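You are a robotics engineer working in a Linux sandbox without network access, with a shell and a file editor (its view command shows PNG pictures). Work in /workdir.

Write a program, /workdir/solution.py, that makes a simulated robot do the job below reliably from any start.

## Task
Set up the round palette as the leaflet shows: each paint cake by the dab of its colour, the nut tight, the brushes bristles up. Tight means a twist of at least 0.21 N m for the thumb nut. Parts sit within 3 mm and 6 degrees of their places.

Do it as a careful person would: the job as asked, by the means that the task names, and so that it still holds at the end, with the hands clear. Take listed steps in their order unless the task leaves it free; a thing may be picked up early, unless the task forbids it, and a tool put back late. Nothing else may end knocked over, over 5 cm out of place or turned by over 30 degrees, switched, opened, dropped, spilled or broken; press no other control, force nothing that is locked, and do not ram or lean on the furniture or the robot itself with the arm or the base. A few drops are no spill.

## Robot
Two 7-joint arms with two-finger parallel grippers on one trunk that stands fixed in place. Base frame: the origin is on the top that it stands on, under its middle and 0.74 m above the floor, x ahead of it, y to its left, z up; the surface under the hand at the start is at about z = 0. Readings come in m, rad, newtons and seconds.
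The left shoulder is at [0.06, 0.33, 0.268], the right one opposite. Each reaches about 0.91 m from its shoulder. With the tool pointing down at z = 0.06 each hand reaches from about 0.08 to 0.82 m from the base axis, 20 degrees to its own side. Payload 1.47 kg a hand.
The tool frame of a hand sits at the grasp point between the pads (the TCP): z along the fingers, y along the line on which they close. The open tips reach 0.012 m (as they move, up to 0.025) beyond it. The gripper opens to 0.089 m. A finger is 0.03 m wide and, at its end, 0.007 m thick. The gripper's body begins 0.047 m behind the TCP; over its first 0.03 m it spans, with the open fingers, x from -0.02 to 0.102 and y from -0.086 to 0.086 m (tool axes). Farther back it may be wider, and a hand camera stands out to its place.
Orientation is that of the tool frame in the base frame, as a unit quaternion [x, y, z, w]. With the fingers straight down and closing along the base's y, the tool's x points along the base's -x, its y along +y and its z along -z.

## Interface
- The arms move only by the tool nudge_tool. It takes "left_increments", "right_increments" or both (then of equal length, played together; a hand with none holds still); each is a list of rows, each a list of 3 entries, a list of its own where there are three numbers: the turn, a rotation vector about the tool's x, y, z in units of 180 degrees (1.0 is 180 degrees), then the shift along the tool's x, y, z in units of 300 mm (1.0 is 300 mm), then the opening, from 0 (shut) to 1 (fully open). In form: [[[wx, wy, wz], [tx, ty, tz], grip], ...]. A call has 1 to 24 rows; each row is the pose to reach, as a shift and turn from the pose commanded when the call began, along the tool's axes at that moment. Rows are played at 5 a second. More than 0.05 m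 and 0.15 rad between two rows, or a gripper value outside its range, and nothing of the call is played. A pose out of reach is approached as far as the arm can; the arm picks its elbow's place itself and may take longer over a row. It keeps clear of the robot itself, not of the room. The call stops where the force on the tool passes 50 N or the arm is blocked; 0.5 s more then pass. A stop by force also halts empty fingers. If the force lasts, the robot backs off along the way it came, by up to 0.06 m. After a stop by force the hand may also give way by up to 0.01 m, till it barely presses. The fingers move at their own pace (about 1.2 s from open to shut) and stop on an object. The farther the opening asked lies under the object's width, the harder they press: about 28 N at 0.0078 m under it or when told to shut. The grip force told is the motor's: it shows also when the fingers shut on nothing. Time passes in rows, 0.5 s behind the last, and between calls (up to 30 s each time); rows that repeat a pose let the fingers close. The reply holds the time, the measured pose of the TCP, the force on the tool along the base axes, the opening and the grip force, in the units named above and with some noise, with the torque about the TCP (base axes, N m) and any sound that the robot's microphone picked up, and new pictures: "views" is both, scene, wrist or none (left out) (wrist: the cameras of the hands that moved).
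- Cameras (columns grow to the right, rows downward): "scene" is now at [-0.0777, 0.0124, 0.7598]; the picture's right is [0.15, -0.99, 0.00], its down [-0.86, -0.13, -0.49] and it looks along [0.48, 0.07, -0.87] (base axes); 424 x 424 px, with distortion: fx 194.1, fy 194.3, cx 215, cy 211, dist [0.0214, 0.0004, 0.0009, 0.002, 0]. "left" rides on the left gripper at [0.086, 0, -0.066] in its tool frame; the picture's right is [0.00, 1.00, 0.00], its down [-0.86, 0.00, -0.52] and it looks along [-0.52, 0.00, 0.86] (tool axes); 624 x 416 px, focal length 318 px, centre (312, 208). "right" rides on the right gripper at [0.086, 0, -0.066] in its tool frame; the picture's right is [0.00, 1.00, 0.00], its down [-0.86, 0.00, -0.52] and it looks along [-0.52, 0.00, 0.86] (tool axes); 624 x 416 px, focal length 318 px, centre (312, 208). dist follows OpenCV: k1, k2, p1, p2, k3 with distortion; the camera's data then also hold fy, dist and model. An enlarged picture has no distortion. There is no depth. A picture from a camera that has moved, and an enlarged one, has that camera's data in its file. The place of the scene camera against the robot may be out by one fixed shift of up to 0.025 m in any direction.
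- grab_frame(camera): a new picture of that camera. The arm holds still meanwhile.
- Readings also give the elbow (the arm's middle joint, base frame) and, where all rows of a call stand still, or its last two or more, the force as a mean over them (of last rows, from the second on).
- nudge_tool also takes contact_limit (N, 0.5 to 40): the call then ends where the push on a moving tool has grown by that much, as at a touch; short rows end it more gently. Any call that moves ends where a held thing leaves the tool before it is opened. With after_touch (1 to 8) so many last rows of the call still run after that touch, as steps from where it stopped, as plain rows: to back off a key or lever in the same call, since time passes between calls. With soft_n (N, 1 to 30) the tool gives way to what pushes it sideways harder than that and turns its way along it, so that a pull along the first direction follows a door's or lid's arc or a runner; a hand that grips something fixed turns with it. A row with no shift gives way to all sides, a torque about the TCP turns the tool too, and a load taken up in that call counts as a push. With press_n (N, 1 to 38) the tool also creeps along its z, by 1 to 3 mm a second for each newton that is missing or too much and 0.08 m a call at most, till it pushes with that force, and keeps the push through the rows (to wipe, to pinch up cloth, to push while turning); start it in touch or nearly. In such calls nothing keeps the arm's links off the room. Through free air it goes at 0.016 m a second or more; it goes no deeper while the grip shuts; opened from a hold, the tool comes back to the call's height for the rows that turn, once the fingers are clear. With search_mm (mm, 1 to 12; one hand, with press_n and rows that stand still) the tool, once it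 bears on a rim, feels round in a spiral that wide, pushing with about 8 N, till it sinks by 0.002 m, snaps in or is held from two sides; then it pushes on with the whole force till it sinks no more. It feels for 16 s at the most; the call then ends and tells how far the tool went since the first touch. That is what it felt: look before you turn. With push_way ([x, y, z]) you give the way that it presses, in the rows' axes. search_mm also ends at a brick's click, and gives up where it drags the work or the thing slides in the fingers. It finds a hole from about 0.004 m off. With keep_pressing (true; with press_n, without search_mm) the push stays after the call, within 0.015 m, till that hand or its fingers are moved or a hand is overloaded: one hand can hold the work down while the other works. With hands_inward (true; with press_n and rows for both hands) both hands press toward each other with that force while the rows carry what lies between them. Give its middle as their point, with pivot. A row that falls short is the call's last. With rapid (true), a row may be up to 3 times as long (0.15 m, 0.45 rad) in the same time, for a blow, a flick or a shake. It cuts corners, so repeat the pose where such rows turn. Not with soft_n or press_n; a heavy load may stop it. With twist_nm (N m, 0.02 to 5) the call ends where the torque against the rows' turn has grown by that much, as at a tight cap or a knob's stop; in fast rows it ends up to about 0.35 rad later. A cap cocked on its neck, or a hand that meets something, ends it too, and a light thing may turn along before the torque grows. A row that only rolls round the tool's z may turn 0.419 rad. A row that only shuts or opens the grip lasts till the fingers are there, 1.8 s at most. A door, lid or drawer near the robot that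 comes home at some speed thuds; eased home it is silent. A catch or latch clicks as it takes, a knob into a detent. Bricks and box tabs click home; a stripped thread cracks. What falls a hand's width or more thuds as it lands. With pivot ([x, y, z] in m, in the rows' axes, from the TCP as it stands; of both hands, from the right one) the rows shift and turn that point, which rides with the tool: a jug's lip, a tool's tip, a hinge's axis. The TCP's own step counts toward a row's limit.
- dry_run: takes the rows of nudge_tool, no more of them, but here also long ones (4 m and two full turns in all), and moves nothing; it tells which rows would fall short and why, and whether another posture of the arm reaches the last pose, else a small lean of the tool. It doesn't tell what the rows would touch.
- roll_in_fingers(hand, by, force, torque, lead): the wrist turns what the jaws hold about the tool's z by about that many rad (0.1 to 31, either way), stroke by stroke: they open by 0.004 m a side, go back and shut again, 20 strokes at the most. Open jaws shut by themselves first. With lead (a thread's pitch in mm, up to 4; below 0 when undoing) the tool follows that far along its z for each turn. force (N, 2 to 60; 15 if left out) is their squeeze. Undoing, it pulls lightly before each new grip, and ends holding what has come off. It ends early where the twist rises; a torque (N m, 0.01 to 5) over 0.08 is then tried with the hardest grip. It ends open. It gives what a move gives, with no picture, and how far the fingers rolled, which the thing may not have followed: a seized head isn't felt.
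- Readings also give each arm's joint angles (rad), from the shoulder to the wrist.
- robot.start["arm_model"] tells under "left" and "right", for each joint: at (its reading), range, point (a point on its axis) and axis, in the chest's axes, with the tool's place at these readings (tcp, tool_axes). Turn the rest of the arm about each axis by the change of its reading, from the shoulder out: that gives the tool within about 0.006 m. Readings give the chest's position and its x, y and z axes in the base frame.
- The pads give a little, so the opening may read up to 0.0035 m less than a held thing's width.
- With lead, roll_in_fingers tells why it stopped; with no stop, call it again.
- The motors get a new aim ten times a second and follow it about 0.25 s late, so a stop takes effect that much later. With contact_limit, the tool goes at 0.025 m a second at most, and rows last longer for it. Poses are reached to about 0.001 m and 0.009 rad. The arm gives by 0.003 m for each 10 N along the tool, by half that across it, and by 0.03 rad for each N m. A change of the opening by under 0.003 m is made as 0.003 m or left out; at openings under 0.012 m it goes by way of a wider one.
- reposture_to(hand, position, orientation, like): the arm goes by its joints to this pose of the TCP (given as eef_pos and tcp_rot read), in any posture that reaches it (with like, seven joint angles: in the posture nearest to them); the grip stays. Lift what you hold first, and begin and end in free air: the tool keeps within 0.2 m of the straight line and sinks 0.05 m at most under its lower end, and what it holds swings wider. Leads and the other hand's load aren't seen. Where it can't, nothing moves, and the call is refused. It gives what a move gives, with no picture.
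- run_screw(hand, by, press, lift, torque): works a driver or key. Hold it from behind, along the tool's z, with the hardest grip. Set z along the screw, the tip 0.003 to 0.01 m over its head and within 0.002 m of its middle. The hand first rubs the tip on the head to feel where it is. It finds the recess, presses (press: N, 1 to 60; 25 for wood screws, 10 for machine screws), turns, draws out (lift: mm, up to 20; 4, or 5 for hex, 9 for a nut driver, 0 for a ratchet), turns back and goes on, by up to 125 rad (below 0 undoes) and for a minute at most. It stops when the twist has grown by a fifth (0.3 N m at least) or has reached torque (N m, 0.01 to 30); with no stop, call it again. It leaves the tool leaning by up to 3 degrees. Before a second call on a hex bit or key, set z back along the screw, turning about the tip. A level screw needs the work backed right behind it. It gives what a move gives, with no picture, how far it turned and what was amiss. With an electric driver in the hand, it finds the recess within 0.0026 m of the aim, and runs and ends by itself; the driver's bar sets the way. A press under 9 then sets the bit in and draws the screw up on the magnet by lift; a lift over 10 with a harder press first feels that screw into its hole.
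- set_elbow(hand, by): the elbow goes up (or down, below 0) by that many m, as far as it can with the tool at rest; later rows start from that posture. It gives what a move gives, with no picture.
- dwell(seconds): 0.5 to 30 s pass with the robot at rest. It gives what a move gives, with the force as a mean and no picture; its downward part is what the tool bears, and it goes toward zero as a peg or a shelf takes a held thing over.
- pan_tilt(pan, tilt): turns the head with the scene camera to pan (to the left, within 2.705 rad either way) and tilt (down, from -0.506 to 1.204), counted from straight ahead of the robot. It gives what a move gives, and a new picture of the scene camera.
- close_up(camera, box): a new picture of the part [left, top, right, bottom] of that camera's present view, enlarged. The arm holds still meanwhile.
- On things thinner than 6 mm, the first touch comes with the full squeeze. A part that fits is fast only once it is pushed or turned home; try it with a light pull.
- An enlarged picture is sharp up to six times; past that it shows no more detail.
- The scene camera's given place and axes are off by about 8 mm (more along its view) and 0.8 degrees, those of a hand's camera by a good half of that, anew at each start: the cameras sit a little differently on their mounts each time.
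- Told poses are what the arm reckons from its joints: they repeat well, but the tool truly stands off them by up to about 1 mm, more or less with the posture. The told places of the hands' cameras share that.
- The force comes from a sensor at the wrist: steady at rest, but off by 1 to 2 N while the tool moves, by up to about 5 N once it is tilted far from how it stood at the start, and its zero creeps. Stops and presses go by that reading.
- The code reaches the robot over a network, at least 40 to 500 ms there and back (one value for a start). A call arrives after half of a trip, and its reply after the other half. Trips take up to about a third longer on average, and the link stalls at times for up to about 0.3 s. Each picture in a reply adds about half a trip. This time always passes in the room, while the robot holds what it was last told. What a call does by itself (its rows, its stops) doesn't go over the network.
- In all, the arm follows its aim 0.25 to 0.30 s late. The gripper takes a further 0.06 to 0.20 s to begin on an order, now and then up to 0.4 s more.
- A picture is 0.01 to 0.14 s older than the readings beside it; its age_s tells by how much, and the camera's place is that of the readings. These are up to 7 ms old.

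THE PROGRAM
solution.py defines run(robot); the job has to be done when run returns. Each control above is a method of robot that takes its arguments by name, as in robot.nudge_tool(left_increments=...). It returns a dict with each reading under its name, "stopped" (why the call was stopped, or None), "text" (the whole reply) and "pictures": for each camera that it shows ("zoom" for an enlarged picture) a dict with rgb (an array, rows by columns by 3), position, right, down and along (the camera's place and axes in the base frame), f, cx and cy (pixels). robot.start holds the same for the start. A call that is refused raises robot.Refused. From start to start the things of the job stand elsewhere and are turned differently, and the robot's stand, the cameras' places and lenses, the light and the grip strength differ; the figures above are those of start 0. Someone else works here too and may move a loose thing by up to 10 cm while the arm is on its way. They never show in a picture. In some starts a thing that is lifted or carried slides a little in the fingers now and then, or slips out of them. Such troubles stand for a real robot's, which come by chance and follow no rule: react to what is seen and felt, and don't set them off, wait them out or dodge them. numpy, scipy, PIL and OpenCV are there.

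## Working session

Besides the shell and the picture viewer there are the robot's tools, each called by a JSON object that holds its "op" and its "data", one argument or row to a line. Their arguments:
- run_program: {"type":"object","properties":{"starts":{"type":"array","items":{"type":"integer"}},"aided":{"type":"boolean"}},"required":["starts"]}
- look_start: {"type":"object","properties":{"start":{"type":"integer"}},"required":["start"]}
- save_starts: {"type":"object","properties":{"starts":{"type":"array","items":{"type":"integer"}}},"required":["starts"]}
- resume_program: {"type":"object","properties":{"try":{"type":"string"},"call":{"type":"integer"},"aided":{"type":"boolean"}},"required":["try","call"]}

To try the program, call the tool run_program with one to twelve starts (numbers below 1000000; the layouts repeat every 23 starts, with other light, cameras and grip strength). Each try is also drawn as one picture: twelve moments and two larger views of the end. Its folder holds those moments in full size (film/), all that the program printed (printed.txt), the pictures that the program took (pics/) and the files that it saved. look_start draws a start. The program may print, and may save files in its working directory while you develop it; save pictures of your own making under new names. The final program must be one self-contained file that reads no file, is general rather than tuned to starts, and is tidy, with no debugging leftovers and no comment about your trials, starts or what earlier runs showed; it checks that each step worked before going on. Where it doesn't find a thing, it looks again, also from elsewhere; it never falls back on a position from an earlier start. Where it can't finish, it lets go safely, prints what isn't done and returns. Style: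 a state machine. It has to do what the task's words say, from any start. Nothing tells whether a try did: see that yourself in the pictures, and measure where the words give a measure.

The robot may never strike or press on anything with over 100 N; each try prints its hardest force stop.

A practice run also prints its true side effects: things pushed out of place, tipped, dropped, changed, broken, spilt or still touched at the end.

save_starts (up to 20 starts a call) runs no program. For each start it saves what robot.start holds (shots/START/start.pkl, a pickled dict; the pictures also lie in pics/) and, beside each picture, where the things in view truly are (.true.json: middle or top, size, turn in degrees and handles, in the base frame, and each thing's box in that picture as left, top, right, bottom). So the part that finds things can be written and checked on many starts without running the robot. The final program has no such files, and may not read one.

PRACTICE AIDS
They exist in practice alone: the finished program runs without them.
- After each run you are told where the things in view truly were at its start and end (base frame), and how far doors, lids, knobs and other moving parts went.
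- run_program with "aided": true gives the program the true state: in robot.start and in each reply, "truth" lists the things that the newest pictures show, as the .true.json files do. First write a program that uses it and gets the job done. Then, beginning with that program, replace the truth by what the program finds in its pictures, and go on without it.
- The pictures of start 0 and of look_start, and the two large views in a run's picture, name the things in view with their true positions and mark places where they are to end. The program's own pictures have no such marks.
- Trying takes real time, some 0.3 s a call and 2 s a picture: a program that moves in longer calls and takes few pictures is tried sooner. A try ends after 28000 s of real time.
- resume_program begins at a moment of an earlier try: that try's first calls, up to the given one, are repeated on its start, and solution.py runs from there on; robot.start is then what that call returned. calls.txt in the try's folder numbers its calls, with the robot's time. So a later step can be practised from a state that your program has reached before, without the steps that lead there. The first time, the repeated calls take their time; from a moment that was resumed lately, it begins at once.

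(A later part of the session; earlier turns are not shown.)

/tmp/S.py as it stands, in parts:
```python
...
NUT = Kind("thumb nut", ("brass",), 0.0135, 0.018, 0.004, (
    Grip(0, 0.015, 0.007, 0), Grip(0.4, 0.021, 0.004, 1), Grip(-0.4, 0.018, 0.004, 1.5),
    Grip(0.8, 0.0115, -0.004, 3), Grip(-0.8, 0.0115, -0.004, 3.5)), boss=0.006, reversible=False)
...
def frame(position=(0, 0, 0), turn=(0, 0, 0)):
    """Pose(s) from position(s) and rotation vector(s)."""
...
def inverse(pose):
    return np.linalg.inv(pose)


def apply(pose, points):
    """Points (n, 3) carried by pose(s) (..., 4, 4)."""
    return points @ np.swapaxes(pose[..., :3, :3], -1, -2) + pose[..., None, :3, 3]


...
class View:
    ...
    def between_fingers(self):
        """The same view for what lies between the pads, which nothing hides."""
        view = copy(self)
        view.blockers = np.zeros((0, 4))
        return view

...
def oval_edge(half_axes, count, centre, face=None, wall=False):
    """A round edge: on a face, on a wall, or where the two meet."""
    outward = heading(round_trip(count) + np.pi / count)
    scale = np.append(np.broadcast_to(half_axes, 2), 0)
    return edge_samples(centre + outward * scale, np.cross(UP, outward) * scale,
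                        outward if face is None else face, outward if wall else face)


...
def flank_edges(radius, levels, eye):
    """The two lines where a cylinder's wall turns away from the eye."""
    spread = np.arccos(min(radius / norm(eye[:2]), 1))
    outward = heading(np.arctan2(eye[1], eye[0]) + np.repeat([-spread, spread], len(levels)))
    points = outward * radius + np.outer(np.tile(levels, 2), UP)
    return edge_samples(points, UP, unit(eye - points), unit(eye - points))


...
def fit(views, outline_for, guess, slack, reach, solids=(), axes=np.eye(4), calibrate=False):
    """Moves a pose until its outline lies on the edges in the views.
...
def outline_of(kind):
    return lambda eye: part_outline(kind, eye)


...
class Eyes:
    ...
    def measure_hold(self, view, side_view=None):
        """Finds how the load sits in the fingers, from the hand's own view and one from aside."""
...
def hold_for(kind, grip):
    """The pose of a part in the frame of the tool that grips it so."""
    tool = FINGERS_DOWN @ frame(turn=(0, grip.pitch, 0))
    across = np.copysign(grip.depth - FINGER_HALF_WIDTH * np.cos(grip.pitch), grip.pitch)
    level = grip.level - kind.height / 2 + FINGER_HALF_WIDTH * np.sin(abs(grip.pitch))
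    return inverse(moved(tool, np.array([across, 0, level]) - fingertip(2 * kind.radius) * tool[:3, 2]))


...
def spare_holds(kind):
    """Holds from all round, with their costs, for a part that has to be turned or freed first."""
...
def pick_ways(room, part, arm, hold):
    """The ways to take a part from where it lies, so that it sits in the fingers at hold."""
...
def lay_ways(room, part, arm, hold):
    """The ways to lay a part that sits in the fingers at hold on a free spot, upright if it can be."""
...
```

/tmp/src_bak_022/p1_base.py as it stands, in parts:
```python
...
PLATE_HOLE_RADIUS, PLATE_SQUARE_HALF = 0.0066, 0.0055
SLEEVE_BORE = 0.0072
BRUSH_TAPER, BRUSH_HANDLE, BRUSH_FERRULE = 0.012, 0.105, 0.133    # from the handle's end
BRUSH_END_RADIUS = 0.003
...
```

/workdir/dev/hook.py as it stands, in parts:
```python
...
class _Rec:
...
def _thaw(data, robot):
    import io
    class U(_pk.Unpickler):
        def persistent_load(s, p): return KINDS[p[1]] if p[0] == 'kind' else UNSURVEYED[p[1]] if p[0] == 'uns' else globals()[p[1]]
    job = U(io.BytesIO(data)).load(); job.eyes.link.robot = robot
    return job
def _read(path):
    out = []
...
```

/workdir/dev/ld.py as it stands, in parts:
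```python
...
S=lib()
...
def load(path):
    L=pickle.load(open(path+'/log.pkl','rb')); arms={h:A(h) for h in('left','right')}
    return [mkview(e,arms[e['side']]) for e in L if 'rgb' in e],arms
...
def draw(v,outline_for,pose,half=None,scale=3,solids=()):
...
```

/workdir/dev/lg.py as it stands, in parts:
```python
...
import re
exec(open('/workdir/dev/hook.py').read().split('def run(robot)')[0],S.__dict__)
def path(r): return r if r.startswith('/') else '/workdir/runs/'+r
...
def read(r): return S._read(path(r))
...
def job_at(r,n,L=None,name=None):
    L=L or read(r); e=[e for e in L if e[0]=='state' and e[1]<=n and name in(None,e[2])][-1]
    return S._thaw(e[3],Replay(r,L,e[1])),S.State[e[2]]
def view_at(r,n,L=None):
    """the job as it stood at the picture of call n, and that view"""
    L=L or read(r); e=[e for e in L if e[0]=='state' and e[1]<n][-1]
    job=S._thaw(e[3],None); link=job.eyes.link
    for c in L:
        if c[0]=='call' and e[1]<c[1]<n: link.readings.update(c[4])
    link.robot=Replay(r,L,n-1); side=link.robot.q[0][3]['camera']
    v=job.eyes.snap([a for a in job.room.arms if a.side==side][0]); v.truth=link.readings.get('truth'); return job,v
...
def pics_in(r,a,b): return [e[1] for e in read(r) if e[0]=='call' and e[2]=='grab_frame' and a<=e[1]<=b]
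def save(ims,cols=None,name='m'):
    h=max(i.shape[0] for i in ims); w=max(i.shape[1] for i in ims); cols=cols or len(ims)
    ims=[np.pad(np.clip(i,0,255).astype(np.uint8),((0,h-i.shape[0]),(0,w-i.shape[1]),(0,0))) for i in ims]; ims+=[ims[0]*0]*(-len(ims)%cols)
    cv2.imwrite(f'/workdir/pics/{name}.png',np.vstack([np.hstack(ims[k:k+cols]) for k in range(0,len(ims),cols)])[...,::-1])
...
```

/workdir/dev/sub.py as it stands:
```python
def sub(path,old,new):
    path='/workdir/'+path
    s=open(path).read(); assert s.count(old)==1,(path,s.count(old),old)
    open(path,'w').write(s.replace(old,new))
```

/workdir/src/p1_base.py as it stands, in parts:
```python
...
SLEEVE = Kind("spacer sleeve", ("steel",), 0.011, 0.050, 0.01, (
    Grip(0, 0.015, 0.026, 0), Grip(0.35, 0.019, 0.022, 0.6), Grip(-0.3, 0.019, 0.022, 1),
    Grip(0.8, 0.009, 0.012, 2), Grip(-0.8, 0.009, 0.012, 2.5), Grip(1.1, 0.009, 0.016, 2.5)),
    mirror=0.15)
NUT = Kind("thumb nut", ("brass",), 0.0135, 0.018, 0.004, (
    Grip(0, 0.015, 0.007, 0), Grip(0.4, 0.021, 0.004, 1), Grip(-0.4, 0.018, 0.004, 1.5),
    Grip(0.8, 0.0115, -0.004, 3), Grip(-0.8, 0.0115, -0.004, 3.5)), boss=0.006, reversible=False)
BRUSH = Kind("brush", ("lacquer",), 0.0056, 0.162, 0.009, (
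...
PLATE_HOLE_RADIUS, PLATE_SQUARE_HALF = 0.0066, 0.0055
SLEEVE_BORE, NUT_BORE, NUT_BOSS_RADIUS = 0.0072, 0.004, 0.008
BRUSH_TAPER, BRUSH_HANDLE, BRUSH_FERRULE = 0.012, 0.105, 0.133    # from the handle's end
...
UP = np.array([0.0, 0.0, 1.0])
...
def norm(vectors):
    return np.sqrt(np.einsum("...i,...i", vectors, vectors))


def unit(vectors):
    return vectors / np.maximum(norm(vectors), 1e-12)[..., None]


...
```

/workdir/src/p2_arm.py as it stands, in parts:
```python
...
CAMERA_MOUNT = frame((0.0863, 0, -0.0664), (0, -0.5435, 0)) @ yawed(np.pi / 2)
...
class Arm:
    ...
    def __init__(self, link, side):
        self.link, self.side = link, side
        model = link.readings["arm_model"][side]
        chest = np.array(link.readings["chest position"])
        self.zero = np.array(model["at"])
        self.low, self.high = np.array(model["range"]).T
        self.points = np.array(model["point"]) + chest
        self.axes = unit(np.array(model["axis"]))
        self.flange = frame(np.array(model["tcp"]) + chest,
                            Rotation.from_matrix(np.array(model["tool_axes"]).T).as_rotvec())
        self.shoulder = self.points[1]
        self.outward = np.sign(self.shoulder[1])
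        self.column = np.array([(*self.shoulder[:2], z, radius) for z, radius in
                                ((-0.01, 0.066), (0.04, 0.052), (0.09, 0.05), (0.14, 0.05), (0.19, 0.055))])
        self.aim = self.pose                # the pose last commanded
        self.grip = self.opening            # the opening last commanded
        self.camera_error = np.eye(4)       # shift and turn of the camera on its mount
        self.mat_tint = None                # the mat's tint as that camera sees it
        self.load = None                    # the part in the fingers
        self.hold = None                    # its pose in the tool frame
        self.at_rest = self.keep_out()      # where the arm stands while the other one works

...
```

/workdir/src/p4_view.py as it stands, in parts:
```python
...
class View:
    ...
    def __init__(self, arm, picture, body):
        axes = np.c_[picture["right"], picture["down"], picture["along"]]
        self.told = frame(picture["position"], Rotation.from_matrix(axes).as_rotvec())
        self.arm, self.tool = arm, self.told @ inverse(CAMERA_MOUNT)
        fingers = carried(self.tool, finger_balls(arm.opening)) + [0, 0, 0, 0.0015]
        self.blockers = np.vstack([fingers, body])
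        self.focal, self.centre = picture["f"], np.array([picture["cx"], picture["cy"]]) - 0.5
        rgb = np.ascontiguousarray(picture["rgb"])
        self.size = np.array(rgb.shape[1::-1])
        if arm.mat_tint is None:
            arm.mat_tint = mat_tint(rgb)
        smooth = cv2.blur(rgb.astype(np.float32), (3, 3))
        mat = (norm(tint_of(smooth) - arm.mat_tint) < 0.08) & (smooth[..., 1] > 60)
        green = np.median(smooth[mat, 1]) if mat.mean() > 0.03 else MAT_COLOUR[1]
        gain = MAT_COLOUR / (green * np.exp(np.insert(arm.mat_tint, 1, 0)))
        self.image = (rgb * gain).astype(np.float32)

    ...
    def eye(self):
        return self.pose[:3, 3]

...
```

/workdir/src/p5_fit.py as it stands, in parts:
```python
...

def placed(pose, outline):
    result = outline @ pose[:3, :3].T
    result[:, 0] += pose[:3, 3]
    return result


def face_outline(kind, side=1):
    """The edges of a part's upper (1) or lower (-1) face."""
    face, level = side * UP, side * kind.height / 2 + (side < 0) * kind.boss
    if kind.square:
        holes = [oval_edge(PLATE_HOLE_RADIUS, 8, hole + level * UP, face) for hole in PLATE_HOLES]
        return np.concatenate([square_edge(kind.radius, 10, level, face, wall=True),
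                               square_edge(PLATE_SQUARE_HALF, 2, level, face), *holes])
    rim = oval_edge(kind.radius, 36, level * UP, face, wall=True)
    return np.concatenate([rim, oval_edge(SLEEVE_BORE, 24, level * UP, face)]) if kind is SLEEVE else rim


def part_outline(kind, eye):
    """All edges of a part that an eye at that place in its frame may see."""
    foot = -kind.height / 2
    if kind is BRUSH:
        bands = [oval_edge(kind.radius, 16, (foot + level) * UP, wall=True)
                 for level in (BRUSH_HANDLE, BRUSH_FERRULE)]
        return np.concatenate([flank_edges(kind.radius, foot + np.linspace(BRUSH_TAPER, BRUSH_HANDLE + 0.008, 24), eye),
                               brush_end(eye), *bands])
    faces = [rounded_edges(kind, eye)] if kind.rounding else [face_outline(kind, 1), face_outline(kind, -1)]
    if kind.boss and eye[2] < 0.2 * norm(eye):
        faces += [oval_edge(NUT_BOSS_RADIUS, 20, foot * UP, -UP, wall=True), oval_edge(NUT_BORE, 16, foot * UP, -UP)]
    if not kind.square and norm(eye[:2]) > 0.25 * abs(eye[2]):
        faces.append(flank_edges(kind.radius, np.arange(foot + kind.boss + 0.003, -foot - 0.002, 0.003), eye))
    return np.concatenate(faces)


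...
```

View /workdir/pics/m.png

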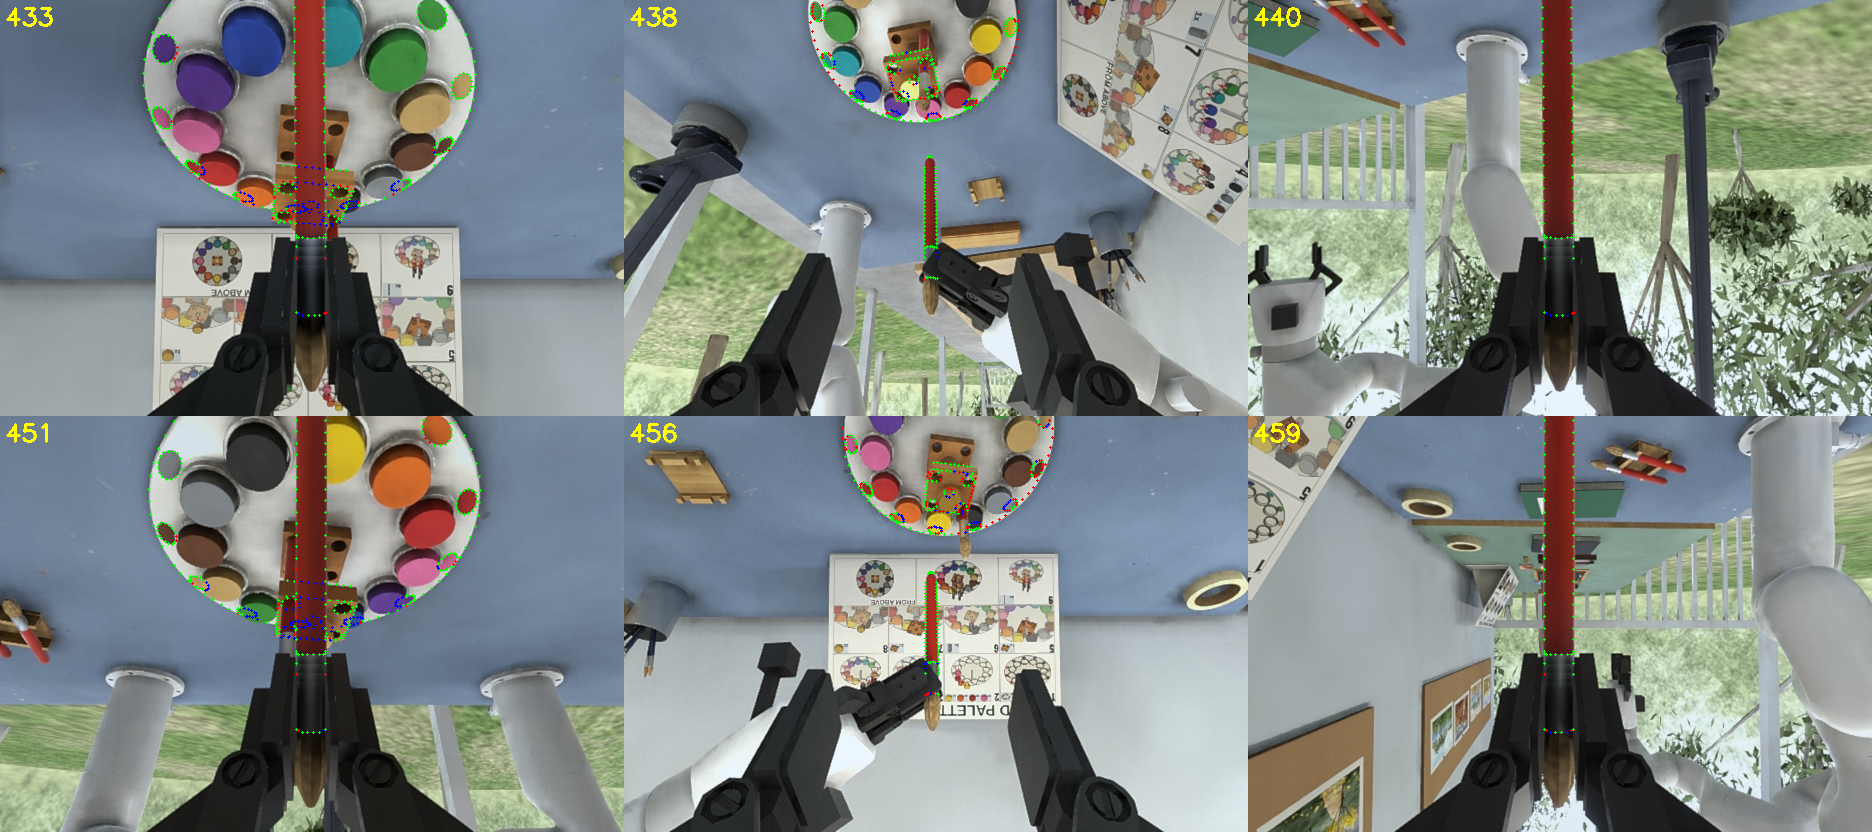

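```bash
cd /workdir; cat > /tmp/t7.py <<'E'
import sys; sys.path[:0]=['/workdir/dev']
from lg import *
r='024_start0'
for e in read(r):
    if e[0]=='call' and 432<=e[1]<=466 and e[4].get('truth'):
        print(e[1],e[2],[(t['name'],t['centre'],t['tilt']) for t in e[4]['truth'] if 'cake' not in t['name']])
E
python3 /tmp/t7.py | cut -c1-400
```

```text
432 reposture_to [('palette dish', [0.387, 0.033, 0.05], 0), ('brush plate', [0.387, 0.033, 0.019], 0), ('brush plate', [0.387, 0.033, 0.083], 0), ('spacer sleeve', [0.388, 0.033, 0.051], 0)]
433 grab_frame [('palette dish', [0.387, 0.033, 0.05], 0), ('brush plate', [0.387, 0.033, 0.019], 0), ('brush plate', [0.387, 0.033, 0.083], 0), ('spacer sleeve', [0.388, 0.033, 0.051], 0)]
434 reposture_to [('palette dish', [0.387, 0.033, 0.05], 0), ('brush plate', [0.387, 0.033, 0.019], 0), ('brush plate', [0.387, 0.033, 0.083], 0), ('spacer sleeve', [0.388, 0.033, 0.051], 0)]
435 reposture_to [('palette dish', [0.387, 0.033, 0.05], 0), ('brush plate', [0.387, 0.033, 0.019], 0), ('brush plate', [0.387, 0.033, 0.083], 0), ('spacer sleeve', [0.388, 0.033, 0.051], 0)]
436 reposture_to [('palette dish', [0.387, 0.033, 0.05], 0), ('brush plate', [0.387, 0.033, 0.019], 0), ('brush plate', [0.387, 0.033, 0.083], 0), ('spacer sleeve', [0.388, 0.033, 0.051], 0)]
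437 reposture_to [('palette dish', [0.387, 0.033, 0.05], 0), ('brush plate', [0.387, 0.033, 0.019], 0), ('brush plate', [0.387, 0.033, 0.083], 0), ('spacer sleeve', [0.388, 0.033, 0.051], 0)]
438 grab_frame [('palette dish', [0.387, 0.033, 0.05], 0), ('brush plate', [0.387, 0.033, 0.019], 0), ('brush plate', [0.387, 0.033, 0.083], 0), ('spacer sleeve', [0.388, 0.033, 0.051], 0)]
439 reposture_to [('palette dish', [0.387, 0.033, 0.05], 0), ('brush plate', [0.387, 0.033, 0.019], 0), ('brush plate', [0.387, 0.033, 0.083], 0), ('spacer sleeve', [0.388, 0.033, 0.051], 0)]
440 grab_frame [('palette dish', [0.387, 0.033, 0.05], 0), ('brush plate', [0.387, 0.033, 0.019], 0), ('brush plate', [0.387, 0.033, 0.083], 0), ('spacer sleeve', [0.388, 0.033, 0.051], 0)]
441 nudge_tool [('palette dish', [0.387, 0.033, 0.05], 0), ('brush plate', [0.387, 0.033, 0.019], 0), ('brush plate', [0.387, 0.033, 0.083], 0), ('spacer sleeve', [0.388, 0.033, 0.051], 0)]
442 nudge_tool [('palette dish', [0.387, 0.033, 0.05], 0), ('brush plate', [0.387, 0.033, 0.019], 0), ('brush plate', [0.387, 0.033, 0.083], 0), ('spacer sleeve', [0.388, 0.033, 0.051], 0)]
443 nudge_tool [('palette dish', [0.387, 0.033, 0.05], 0), ('brush plate', [0.387, 0.033, 0.019], 0), ('brush plate', [0.387, 0.033, 0.083], 0), ('spacer sleeve', [0.388, 0.033, 0.051], 0)]
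444 nudge_tool [('palette dish', [0.387, 0.033, 0.05], 0), ('brush plate', [0.387, 0.033, 0.019], 0), ('brush plate', [0.387, 0.033, 0.083], 0), ('spacer sleeve', [0.388, 0.033, 0.051], 0)]
445 nudge_tool [('palette dish', [0.387, 0.033, 0.05], 0), ('brush plate', [0.387, 0.033, 0.019], 0), ('brush plate', [0.387, 0.033, 0.083], 0), ('spacer sleeve', [0.388, 0.033, 0.051], 0)]
446 nudge_tool [('palette dish', [0.387, 0.033, 0.05], 0), ('brush plate', [0.387, 0.033, 0.019], 0), ('brush plate', [0.387, 0.033, 0.083], 0), ('spacer sleeve', [0.388, 0.033, 0.051], 0)]
447 nudge_tool [('palette dish', [0.387, 0.033, 0.05], 0), ('brush plate', [0.387, 0.033, 0.019], 0), ('brush plate', [0.387, 0.033, 0.083], 0), ('spacer sleeve', [0.388, 0.033, 0.051], 0)]
448 nudge_tool [('palette dish', [0.387, 0.033, 0.05], 0), ('brush plate', [0.387, 0.033, 0.019], 0), ('brush plate', [0.387, 0.033, 0.083], 0), ('spacer sleeve', [0.388, 0.033, 0.051], 0)]
449 reposture_to [('palette dish', [0.387, 0.033, 0.05], 0), ('brush plate', [0.387, 0.033, 0.019], 0), ('brush plate', [0.387, 0.033, 0.083], 0), ('spacer sleeve', [0.388, 0.033, 0.051], 0)]
450 reposture_to [('palette dish', [0.387, 0.033, 0.05], 0), ('brush plate', [0.387, 0.033, 0.019], 0), ('brush plate', [0.387, 0.033, 0.083], 0), ('spacer sleeve', [0.388, 0.033, 0.051], 0)]
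451 grab_frame [('palette dish', [0.387, 0.033, 0.05], 0), ('brush plate', [0.387, 0.033, 0.019], 0), ('brush plate', [0.387, 0.033, 0.083], 0), ('spacer sleeve', [0.388, 0.033, 0.051], 0)]
452 reposture_to [('palette dish', [0.387, 0.033, 0.05], 0), ('brush plate', [0.387, 0.033, 0.019], 0), ('brush plate', [0.387, 0.033, 0.083], 0), ('spacer sleeve', [0.388, 0.033, 0.051], 0)]
453 reposture_to [('palette dish', [0.387, 0.033, 0.05], 0), ('brush plate', [0.387, 0.033, 0.019], 0), ('brush plate', [0.387, 0.033, 0.083], 0), ('spacer sleeve', [0.388, 0.033, 0.051], 0)]
454 reposture_to [('palette dish', [0.387, 0.033, 0.05], 0), ('brush plate', [0.387, 0.033, 0.019], 0), ('brush plate', [0.387, 0.033, 0.083], 0), ('spacer sleeve', [0.388, 0.033, 0.051], 0)]
455 reposture_to [('palette dish', [0.387, 0.033, 0.05], 0), ('brush plate', [0.387, 0.033, 0.019], 0), ('brush plate', [0.387, 0.033, 0.083], 0), ('spacer sleeve', [0.388, 0.033, 0.051], 0)]
456 grab_frame [('palette dish', [0.387, 0.033, 0.05], 0), ('brush plate', [0.387, 0.033, 0.019], 0), ('brush plate', [0.387, 0.033, 0.083], 0), ('spacer sleeve', [0.388, 0.033, 0.051], 0)]
457 reposture_to [('palette dish', [0.387, 0.033, 0.05], 0), ('brush plate', [0.387, 0.033, 0.019], 0), ('brush plate', [0.387, 0.033, 0.083], 0), ('spacer sleeve', [0.388, 0.033, 0.051], 0)]
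458 reposture_to [('palette dish', [0.387, 0.033, 0.05], 0), ('brush plate', [0.387, 0.033, 0.019], 0), ('brush plate', [0.387, 0.033, 0.083], 0), ('spacer sleeve', [0.388, 0.033, 0.051], 0)]
459 grab_frame [('palette dish', [0.387, 0.033, 0.05], 0), ('brush plate', [0.387, 0.033, 0.019], 0), ('brush plate', [0.387, 0.033, 0.083], 0), ('spacer sleeve', [0.388, 0.033, 0.051], 0)]
460 nudge_tool [('palette dish', [0.387, 0.033, 0.05], 0), ('brush plate', [0.387, 0.033, 0.019], 0), ('brush plate', [0.387, 0.033, 0.083], 0), ('spacer sleeve', [0.388, 0.033, 0.051], 0)]
461 nudge_tool [('palette dish', [0.387, 0.033, 0.05], 0), ('brush plate', [0.387, 0.033, 0.019], 0), ('brush plate', [0.387, 0.033, 0.083], 0), ('spacer sleeve', [0.388, 0.033, 0.051], 0)]
462 nudge_tool [('palette dish', [0.387, 0.033, 0.05], 0), ('brush plate', [0.387, 0.033, 0.019], 0), ('brush plate', [0.387, 0.033, 0.083], 0), ('spacer sleeve', [0.388, 0.033, 0.051], 0)]
463 nudge_tool [('palette dish', [0.387, 0.033, 0.05], 0), ('brush plate', [0.387, 0.033, 0.019], 0), ('brush plate', [0.387, 0.033, 0.083], 0), ('spacer sleeve', [0.388, 0.033, 0.051], 0)]
464 nudge_tool [('palette dish', [0.387, 0.033, 0.05], 0), ('brush plate', [0.387, 0.033, 0.019], 0), ('brush plate', [0.387, 0.033, 0.083], 0), ('spacer sleeve', [0.388, 0.033, 0.051], 0)]
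465 reposture_to [('palette dish', [0.387, 0.033, 0.05], 0), ('brush plate', [0.387, 0.033, 0.019], 0), ('brush plate', [0.387, 0.033, 0.083], 0), ('spacer sleeve', [0.388, 0.033, 0.051], 0)]
466 grab_frame [('palette dish', [0.387, 0.033, 0.05], 0), ('brush plate', [0.387, 0.033, 0.019], 0), ('brush plate', [0.387, 0.033, 0.083], 0), ('spacer sleeve', [0.388, 0.033, 0.051], 0)]
```

```bash
cd /workdir; cat > /tmp/t8.py <<'E'
import sys; sys.path[:0]=['/workdir/dev']
from lg import *
ims=[]
for d in sorted(glob.glob('/workdir/runs/024_*')):
    st=[e for e in read(d) if e[0]=='state']
    for p,e,nx in zip(st,st[1:],st[2:]):
        if e[2]=='INSERT' and e[4]=='thumb nut':
            calls=[c for c in read(d) if c[0]=='call' and e[1]<c[1]<=nx[1]]
            j=S._thaw(nx[3],None); a=j.arm
            n=pics_in(d,p[1],e[1])[-1]; job,v=view_at(d,n); nom=S.hold_for(S.NUT,S.NUT.grips[0])
            foot=lambda h:S.apply(h,np.array([[0,0,-0.009]]))[0]
            f=S.fit([v.between_fingers()],S.outline_of(S.NUT),v.tool@nom,S.IN_HAND_UNTURNED,0.003,axes=v.tool); h=S.inverse(v.tool)@f.pose
            post=S.apply(S.inverse(a.pose),S.apply(j.room.dish,np.array([[0,0,0.0975]])))[0]
            print(d[-7:],len(calls),'search' if any('search_mm' in c[3] for c in calls) else '      ','foot used',np.round((foot(a.hold)-foot(nom))*1000,1),'unturned',np.round((foot(h)-foot(nom))*1000,1),round(f.support,2),'post',np.round((post-foot(nom))*1000,1))
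            ims+=[draw(v.between_fingers(),S.outline_of(S.NUT),x,50,4) for x in (v.tool@a.hold,f.pose)]
save(ims[:8],4)
E
python3 /tmp/t8.py
```

```text
_start0 8 search foot used [ 2.2 -0.4 -1.4] unturned [-2.7 -0.3  2.5] 0.66 post [ 1.8 -1.  -1.2]
_start1 4        foot used [ 2.5  0.1 -0.9] unturned [0.3 0.2 0.7] 0.71 post [ 2.2 -0.4  0.2]
start10 5 search foot used [ 2.7 -0.  -1.1] unturned [-1.9 -0.   2.5] 0.7 post [ 0.8 -0.2  0.1]
start11 5 search foot used [ 6.   0.2 -4.6] unturned [-0.1  0.1  0.3] 0.68 post [ 3.7 -1.1 -1.6]
_start3 8 search foot used [ 3.6 -0.  -1.3] unturned [1.6 0.1 0.1] 0.73 post [ 1.3 -0.3 -0.6]
_start5 8 search foot used [ 1.7 -0.  -0.8] unturned [ 0.7 -0.  -0.2] 0.77 post [ 0.5 -0.2 -0.4]
_start6 8 search foot used [-3.8  0.1  3.1] unturned [-5.1  0.2  4. ] 0.79 post [-1.1 -1.1 -0.3]
_start8 4        foot used [0.6 0.2 0.4] unturned [-4.  -0.2  3.7] 0.72 post [-0.2 -1.1  0.3]
```

View /workdir/pics/m.png

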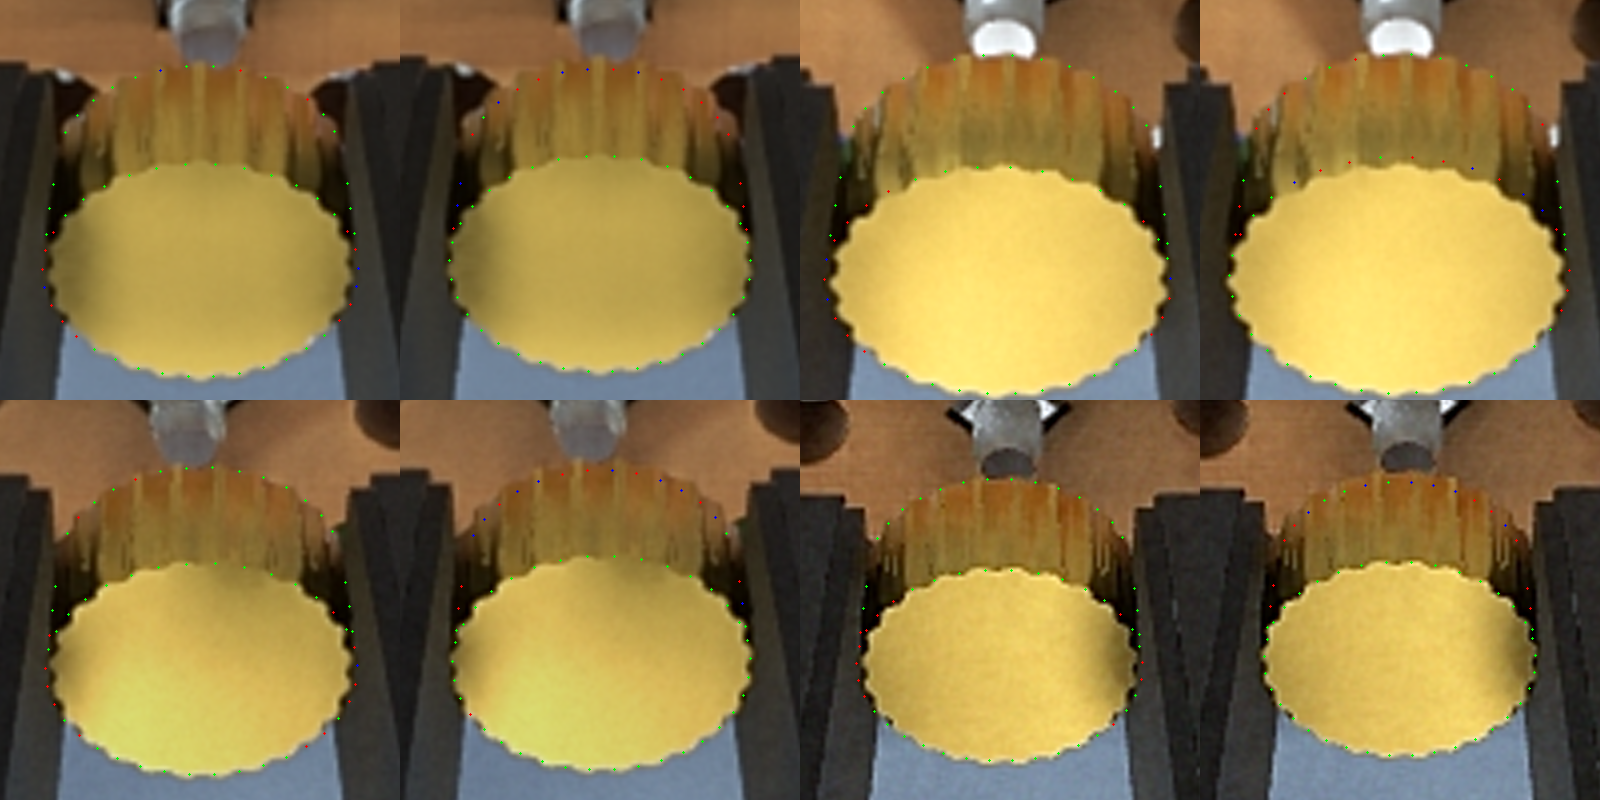

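```bash
cd /workdir; python3 - <<'E'
import sys; sys.path[:0]=['/workdir/dev']
from sub import sub
sub('src/p4_view.py','''        self.arm, self.tool = arm, self.told @ inverse(CAMERA_MOUNT)
''','''        arm.mount_shifts.append((inverse(arm.pose @ CAMERA_MOUNT) @ self.told)[:3, 3])
        self.arm, self.tool = arm, self.told @ inverse(CAMERA_MOUNT @ frame(np.mean(arm.mount_shifts, 0)))
''')
sub('src/p2_arm.py','''        self.camera_error = np.eye(4)       # shift and turn of the camera on its mount
''','''        self.mount_shifts = []              # of the camera's told place from CAMERA_MOUNT
        self.camera_error = np.eye(4)       # of the camera's true pose from the told one
''')
sub('dev/hook.py','''    job = U(io.BytesIO(data)).load(); job.eyes.link.robot = robot
''','''    job = U(io.BytesIO(data)).load(); job.eyes.link.robot = robot
    for a in job.room.arms: a.__dict__.setdefault('mount_shifts', [])
''')
E
cat > /tmp/t8.py <<'E'
import sys; sys.path[:0]=['/workdir/dev']
from lg import *
nom=S.hold_for(S.NUT,S.NUT.grips[0]); foot=lambda h:S.apply(h,np.array([[0,0,-0.009]]))[0]
def shifts(d,side):
    L=read(d); rd=dict(L[0][1]); E=[]
    for e in L:
        if e[0]!='call': continue
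        rd.update(e[4])
        if e[2]=='grab_frame' and e[3]['camera']==side:
            p=e[4]['pictures'][side]
            told=S.frame(p['position'],S.Rotation.from_matrix(np.c_[p['right'],p['down'],p['along']]).as_rotvec())
            tool=S.frame(rd[side+'_eef_pos'],S.Rotation.from_quat(rd[side+'_tcp_rot']).as_rotvec())
            E.append((S.inverse(tool@S.CAMERA_MOUNT)@told)[:3,3])
    return np.mean(E,0)
cases=[]
for d in sorted(glob.glob('/workdir/runs/024_*')):
    st=[e for e in read(d) if e[0]=='state']
    for p,e,nx in zip(st,st[1:],st[2:]):
        if e[2]=='INSERT' and e[4]=='thumb nut':
            j=S._thaw(nx[3],None); a=j.arm
            vs=[view_at(d,n)[1] for n in pics_in(d,p[1],e[1])]
            for v in vs: v.tool=v.told@S.inverse(S.CAMERA_MOUNT@S.frame(shifts(d,a.side)))
            post=S.apply(S.inverse(a.pose),S.apply(j.room.dish,np.array([[0,0,0.0975]])))[0]
            cases.append((d[-7:],vs,post))
import pickle
for name,vs,post in cases:
    out=[]
    for v in vs:
      for o,sl in ((lambda eye:S.oval_edge(0.0135,96,0.009*S.UP,S.UP),S.IN_HAND_UNTURNED),(lambda eye:S.oval_edge(0.0135,96,0.009*S.UP,S.UP),S.IN_HAND)):
        f=S.fit([v.between_fingers()],o,v.tool@nom,sl,0.003,axes=v.tool); h=S.inverse(v.tool)@f.pose
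        out+=[np.round((foot(h)-foot(nom))*1000,1),round(f.support,2)]
      out+=[round(np.arctan2(h[0,2],-h[2,2]),3),'|']
    print(name,*out,'post',np.round((post-foot(nom))*1000,1))
E
python3 /tmp/t8.py
```

```text
_start0 [-2.9 -0.4  2.8] 0.9 [-3.1 -0.4  2.9] 0.9 0.007 | [-2.8 -0.4  2.6] 1.0 [-2.9 -0.4  2.8] 1.0 0.003 | post [ 1.8 -1.  -1.2]
_start1 [-2.1 -0.   2.6] 0.97 [-2.5 -0.1  2.9] 0.97 0.008 | [-2.1 -0.1  2.6] 1.0 [-1.8 -0.1  2.4] 1.0 -0.004 | post [ 2.2 -0.4  0.2]
start10 [-2.6 -0.1  3. ] 0.99 [-3.  -0.1  3.3] 0.98 0.009 | [-2.4 -0.1  2.7] 0.99 [-2.7 -0.1  2.9] 0.99 0.007 | post [ 0.8 -0.2  0.1]
start11 [-1.9  0.   3.2] 1.0 [-1.8  0.   3.2] 1.0 -0.001 | [-2.  -0.   3.3] 1.0 [-2.1 -0.   3.4] 1.0 0.002 | post [ 3.7 -1.1 -1.6]
_start3 [-3.2  0.2  3.3] 0.98 [-3.1  0.2  3.3] 0.98 -0.002 | [-3.1  0.2  3.3] 1.0 [-3.1  0.2  3.3] 0.99 -0.001 | post [ 1.3 -0.3 -0.6]
_start5 [-4.  0.  3.] 0.97 [-4.1  0.   3.1] 0.97 0.001 | [-3.8  0.   2.9] 0.95 [-3.8  0.   2.9] 0.94 0.001 | post [ 0.5 -0.2 -0.4]
_start6 [-4.7  0.2  3.9] 1.0 [-4.8  0.2  4. ] 1.0 0.003 | [-4.6  0.2  3.8] 1.0 [-4.8  0.2  3.9] 1.0 0.003 | post [-1.1 -1.1 -0.3]
_start8 [-4.5 -0.2  3.8] 1.0 [-4.7 -0.2  3.9] 1.0 0.006 | [-4.3 -0.2  3.6] 1.0 [-4.5 -0.2  3.7] 1.0 0.005 | post [-0.2 -1.1  0.3]
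```

```bash
cd /workdir; python3 dev/lg.py 024_start0 362 384 | cut -c1-190; python3 - <<'E'
import sys; sys.path[:0]=['/workdir/dev']
from sub import sub
sub('src/p1_base.py','("brass",), 0.0135, 0.018','("brass",), 0.013, 0.018')
sub('src/p5_fit.py','rim = oval_edge(kind.radius, 36, level * UP, face, wall=True)','rim = oval_edge(kind.radius, 100 if kind is NUT else 36, level * UP, face, wall=True)')
E
cat >> /tmp/t8.py <<'E'
print()
ims=[]
for name,vs,post in cases:
    out=[]
    for v in vs[1:]:
      for o,sl in ((lambda eye:S.face_outline(S.NUT),S.IN_HAND),(S.outline_of(S.NUT),S.IN_HAND)):
        f=S.fit([v.between_fingers()],o,v.tool@nom,sl,0.003,axes=v.tool); h=S.inverse(v.tool)@f.pose
        out+=[np.round((foot(h)-foot(nom))*1000,1),round(f.support,2),round(np.arctan2(h[0,2],-h[2,2]),3),'|']
        ims.append(draw(v.between_fingers(),S.outline_of(S.NUT),f.pose,50,4))
    print(name,*out,'post',np.round((post-foot(nom))*1000,1))
save(ims[:8],4)
E
python3 /tmp/t8.py | tail -8
```

```text
362 nudge r 2r g41.0  [487.5, -149.2, 82.1] F [0.1, -0.5, 0.0] w 0.0407 0.1 
-- GRASP thumb nut t=580
363 pic right
364 nudge r 1r g41.0  [487.2, -151.1, 81.8] F [0.0, -0.4, -0.1] w 0.0407 0.1 
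365 nudge r 2r g41.0 {'contact_limit': 5} [486.7, -150.7, 31.9] F [0.0, -0.5, -0.5] w 0.0407 0.2 
366 nudge r 1r g17.0  [486.6, -150.7, 32.0] F [-0.4, -0.7, 0.1] w 0.0281 27.6 
367 nudge r 6r g17.0  [486.6, -150.2, 146.8] F [0.3, -0.7, -1.0] w 0.0281 27.9 
-- CARRY thumb nut t=587
368 repos r   [387.2, 36.5, 162.2] F [0.0, -0.3, -0.7] w 0.0281 27.1 
-- ALIGN thumb nut t=588
369 pic right
370 nudge r 1r g17.0 {'contact_limit': 8} [387.5, 34.1, 142.3] F [0.2, -0.2, -0.6] w 0.0281 27.4 
371 pic right
-- INSERT thumb nut t=590
372 nudge r 1r g17.0 {'contact_limit': 8} [387.6, 34.1, 135.6] F [-0.1, -0.3, -1.0] w 0.0281 27.5 
373 nudge r 2r g17.0 {'contact_limit': 8} [388.1, 34.1, 131.6] F [0.3, -0.4, 0.0] w 0.0281 28.0 stopped in row 2 : the force on the tool changed by as much as was ask
374 nudge r 2r g17.0 {'press_n': 5, 'push_way': [0.06, -0.003, 0.998]} [388.1, 34.4, 131.6] F [-1.8, -2.4, 5.5] w 0.0281 27.8 
375 nudge r 3r g17.0 {'contact_limit': 3} [387.9, 34.3, 132.1] F [0.1, -0.5, -1.1] w 0.0281 28.1 
376 nudge r 2r g17.0 {'contact_limit': 8} [388.6, 35.0, 131.3] F [-0.3, -0.5, -0.6] w 0.0278 27.5 stopped in row 2 : the force on the tool changed by as much as was ask
377 nudge r 2r g17.0 {'press_n': 8, 'push_way': [0.064, -0.0, 0.998], 'search_mm': 4} [388.5, 33.2, 128.2] F [0.2, -0.4, 0.6] w 0.0278 27.8 stopped in row 2 : it sank and bears again, or is 
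378 nudge r 2r g17.0 {'press_n': 5, 'push_way': [0.062, -0.004, 0.998]} [388.5, 33.2, 128.2] F [-1.1, -2.0, 4.1] w 0.0278 27.3 
379 nudge r 3r g17.0 {'contact_limit': 3} [388.5, 33.2, 128.2] F [0.1, -0.2, -0.2] w 0.0278 28.3 stopped in row 3 : the force on the tool changed by as much as was ask
-- RELEASE thumb nut t=607
380 nudge r 1r g36.0  [388.5, 33.2, 128.2] F [-0.2, -0.6, -0.1] w 0.0363 0.2 
381 nudge r 2r g36.0  [388.1, 33.7, 160.3] F [0.0, -0.2, -0.4] w 0.0363 0.0 
-- VERIFY thumb nut t=609
382 pic right
-- CHOOSE thumb nut t=609
-- TIGHTEN thumb nut t=609
383 nudge r 1r g36.0  [388.1, 33.8, 160.6] F [0.2, -0.4, -0.2] w 0.0363 0.0 
384 repos r   [387.8, 34.3, 161.8] F [-0.2, -0.4, -0.1] w 0.0363 0.0 
_start0 [ 0.2 -0.4 -0.3] 1.0 0.005 | [ 3.8 -0.3 -3. ] 0.88 -0.043 | post [ 1.8 -1.  -1.2]
_start1 [ 1.3  0.  -0.3] 1.0 -0.005 | [ 4.1  0.1 -2.3] 0.93 -0.037 | post [ 2.2 -0.4  0.2]
start10 [ 0.6 -0.1 -0.2] 0.99 0.007 | [ 3.7 -0.3 -2.6] 0.92 -0.033 | post [ 0.8 -0.2  0.1]
start11 [ 1.4  0.  -0. ] 1.0 0.003 | [ 5.6  0.2 -3.2] 0.93 -0.043 | post [ 3.7 -1.1 -1.6]
_start3 [0.2 0.1 0.3] 0.98 0.001 | [ 5.5 -0.1 -3.7] 0.87 -0.057 | post [ 1.3 -0.3 -0.7]
_start5 [-0.5  0.   0.1] 0.94 0.002 | [ 4.3  0.  -3.3] 0.84 -0.051 | post [ 0.5 -0.2 -0.4]
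_start6 [-1.5 -0.   1.1] 1.0 0.003 | [ 1.9 -0.1 -1.2] 0.84 -0.03 | post [-1.1 -1.1 -0.4]
_start8 [-1.3 -0.   0.7] 1.0 0.007 | [ 2.   0.3 -1.6] 0.91 -0.032 | post [-0.2 -1.1  0.3]
```

```bash
cd /workdir; cat > /tmp/t9.py <<'E'
exec(open('/tmp/t8.py').read().split('import pickle')[0])
def outline(boss,fl):
    def o(eye):
        parts=[S.oval_edge(0.013,100,0.009*S.UP,S.UP,wall=True),S.oval_edge(0.013,100,(-0.009+boss)*S.UP,-S.UP,wall=True)]
        if fl: parts.append(S.flank_edges(fl,np.arange(-0.009+boss+0.003,0.007,0.003),eye))
        return np.concatenate(parts)
    return o
for boss in (0.004,0.0045,0.005,0.0055):
  for fl in (0,0.0135):
    R=[]
    for name,vs,post in cases:
        for v in vs:
            f0=S.fit([v.between_fingers()],lambda eye:S.face_outline(S.NUT),v.tool@nom,S.IN_HAND,0.003,axes=v.tool); h0=S.inverse(v.tool)@f0.pose
            f=S.fit([v.between_fingers()],outline(boss,fl),v.tool@nom,S.IN_HAND,0.003,axes=v.tool); h=S.inverse(v.tool)@f.pose
            R.append([*(foot(h)-foot(h0))*1000,f.support,np.arctan2(h[0,2],-h[2,2])*100])
    print(boss,fl,np.round(np.mean(R,0),2),np.round(np.std(R,0),2))
E
python3 /tmp/t9.py
```

```text
0.004 0 [-0.4  -0.    0.27  0.93  0.76] [0.43 0.04 0.3  0.04 0.56]
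0.004 0.0135 [-0.26 -0.    0.17  0.92  0.59] [0.47 0.04 0.33 0.04 0.57]
0.0045 0 [ 0.37  0.   -0.26  0.94 -0.16] [0.38 0.03 0.26 0.03 0.5 ]
0.0045 0.0135 [ 0.51  0.01 -0.36  0.94 -0.34] [0.38 0.04 0.27 0.03 0.5 ]
0.005 0 [ 1.27  0.01 -0.9   0.95 -1.16] [0.5  0.06 0.36 0.03 0.58]
0.005 0.0135 [ 1.46  0.02 -1.04  0.95 -1.41] [0.47 0.06 0.34 0.03 0.54]
0.0055 0 [ 2.5   0.01 -1.8   0.93 -2.53] [0.72 0.08 0.53 0.04 0.75]
0.0055 0.0135 [ 2.53  0.   -1.82  0.93 -2.57] [0.65 0.07 0.48 0.04 0.67]
```

```bash
cd /workdir; python3 - <<'E'
import sys; sys.path[:0]=['/workdir/dev']
from sub import sub
sub('src/p1_base.py','("brass",), 0.013, 0.018','("brass",), 0.0135, 0.018')
sub('src/p1_base.py','boss=0.006,','boss=0.004,')
sub('src/p1_base.py','SLEEVE_BORE, NUT_BORE, NUT_BOSS_RADIUS = 0.0072, 0.004, 0.008','SLEEVE_BORE = 0.0072\nNUT_BORE, NUT_BOSS_RADIUS, NUT_MEAN_RADIUS = 0.004, 0.008, 0.013')
sub('src/p5_fit.py','''    rim = oval_edge(kind.radius, 100 if kind is NUT else 36, level * UP, face, wall=True)
''','''    radius, count = (NUT_MEAN_RADIUS, 100) if kind is NUT else (kind.radius, 36)
    rim = oval_edge(radius, count, level * UP, face, wall=True)
''')
sub('src/p5_fit.py','''    if not kind.square and norm(eye[:2]) > 0.25 * abs(eye[2]):
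''','''    if kind is SLEEVE:
        faces.append(far_mouth(eye))
    if not kind.square and norm(eye[:2]) > 0.25 * abs(eye[2]):
''')
sub('src/p5_fit.py','''def placed(pose, outline):
''','''def far_mouth(eye):
    """The stretch of the sleeve's far mouth that shows through its bore."""
    near = np.copysign(SLEEVE.height / 2, eye[2])
    mouth = oval_edge(SLEEVE_BORE, 24, -near * UP, unit(eye))
    passing = mouth[:, 0] + (eye - mouth[:, 0]) * 2 * near / (eye[2] + near)
    return mouth[norm(passing[:, :2]) < SLEEVE_BORE - 0.001]


def placed(pose, outline):
''')
E
cat > /tmp/t10.py <<'E'
import sys; sys.path[:0]=['/workdir/dev']
from lg import *
r='024_start2'
nom=S.hold_for(S.SLEEVE,S.SLEEVE.grips[3]); ims=[]
for n in (336,338):
    job,v=view_at(r,n); a=v.arm; a.hold=nom.copy(); job.eyes.measure_hold(v)
    h=a.hold; print(np.round((h-nom)[:3,3]*1000,1),np.arctan2(h[0,2],-h[2,2])); ims.append(draw(v.between_fingers(),S.outline_of(S.SLEEVE),v.tool@h,50,4))
save(ims)
r='024_start4'
job,_=job_at(r,389,name='APPROACH'); room=job.room; part=job.part; print(part.pose,part.merit)
import time; t=time.time()
for arm in room.arms:
  for c,h in S.spare_holds(S.NUT):
    p=S.pick_ways(room,part,arm,h)
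    if p:
        l=S.lay_ways(room,part,arm,h); print(arm.side,round(c,2),np.round(h[:3,3]*1000,1),round(np.arctan2(h[0,2],h[2,2]),2),round(p[0].cost,2),l and round(l[0].cost,2))
print(time.time()-t)
E
python3 /tmp/t10.py
```

```text
[ 1.9 -0.2 -0.9] 0.8005435644711902
[ 2.7 -0.1 -0.7] 0.8016990616929666
[[ 0.9704 -0.2412 -0.0083  0.4072]
 [-0.2412 -0.9704 -0.0096 -0.5697]
 [-0.0057  0.0113 -0.9999  0.0102]
 [ 0.      0.      0.      1.    ]] 0.913946587537092
right 1.29 [ 0.   0.  14.8] 0.0 0.0 []
right 2.09 [ 8.   0.  14.8] 0.0 0.0 []
right 2.09 [-8.   0.  14.8] 0.0 0.0 []
right 2.09 [ 7.2  0.  15. ] 0.39 0.66 []
right 2.09 [-7.2  0.  15. ] -0.39 0.66 []
right 2.26 [ 0.   0.  18.3] 0.0 0.0 []
right 2.26 [-0.8  0.  18.5] 0.39 0.52 []
right 2.26 [ 0.8  0.  18.5] -0.39 0.52 []
right 3.06 [ 8.   0.  18.3] 0.0 0.0 []
right 3.06 [-8.   0.  18.3] 0.0 0.0 []
right 3.06 [ 7.2  0.  18.5] 0.39 0.05 []
right 3.06 [-6.6  0.  18.9] -0.79 0.1 []
right 3.06 [-7.2  0.  18.5] -0.39 0.05 []
1.6101593971252441
```

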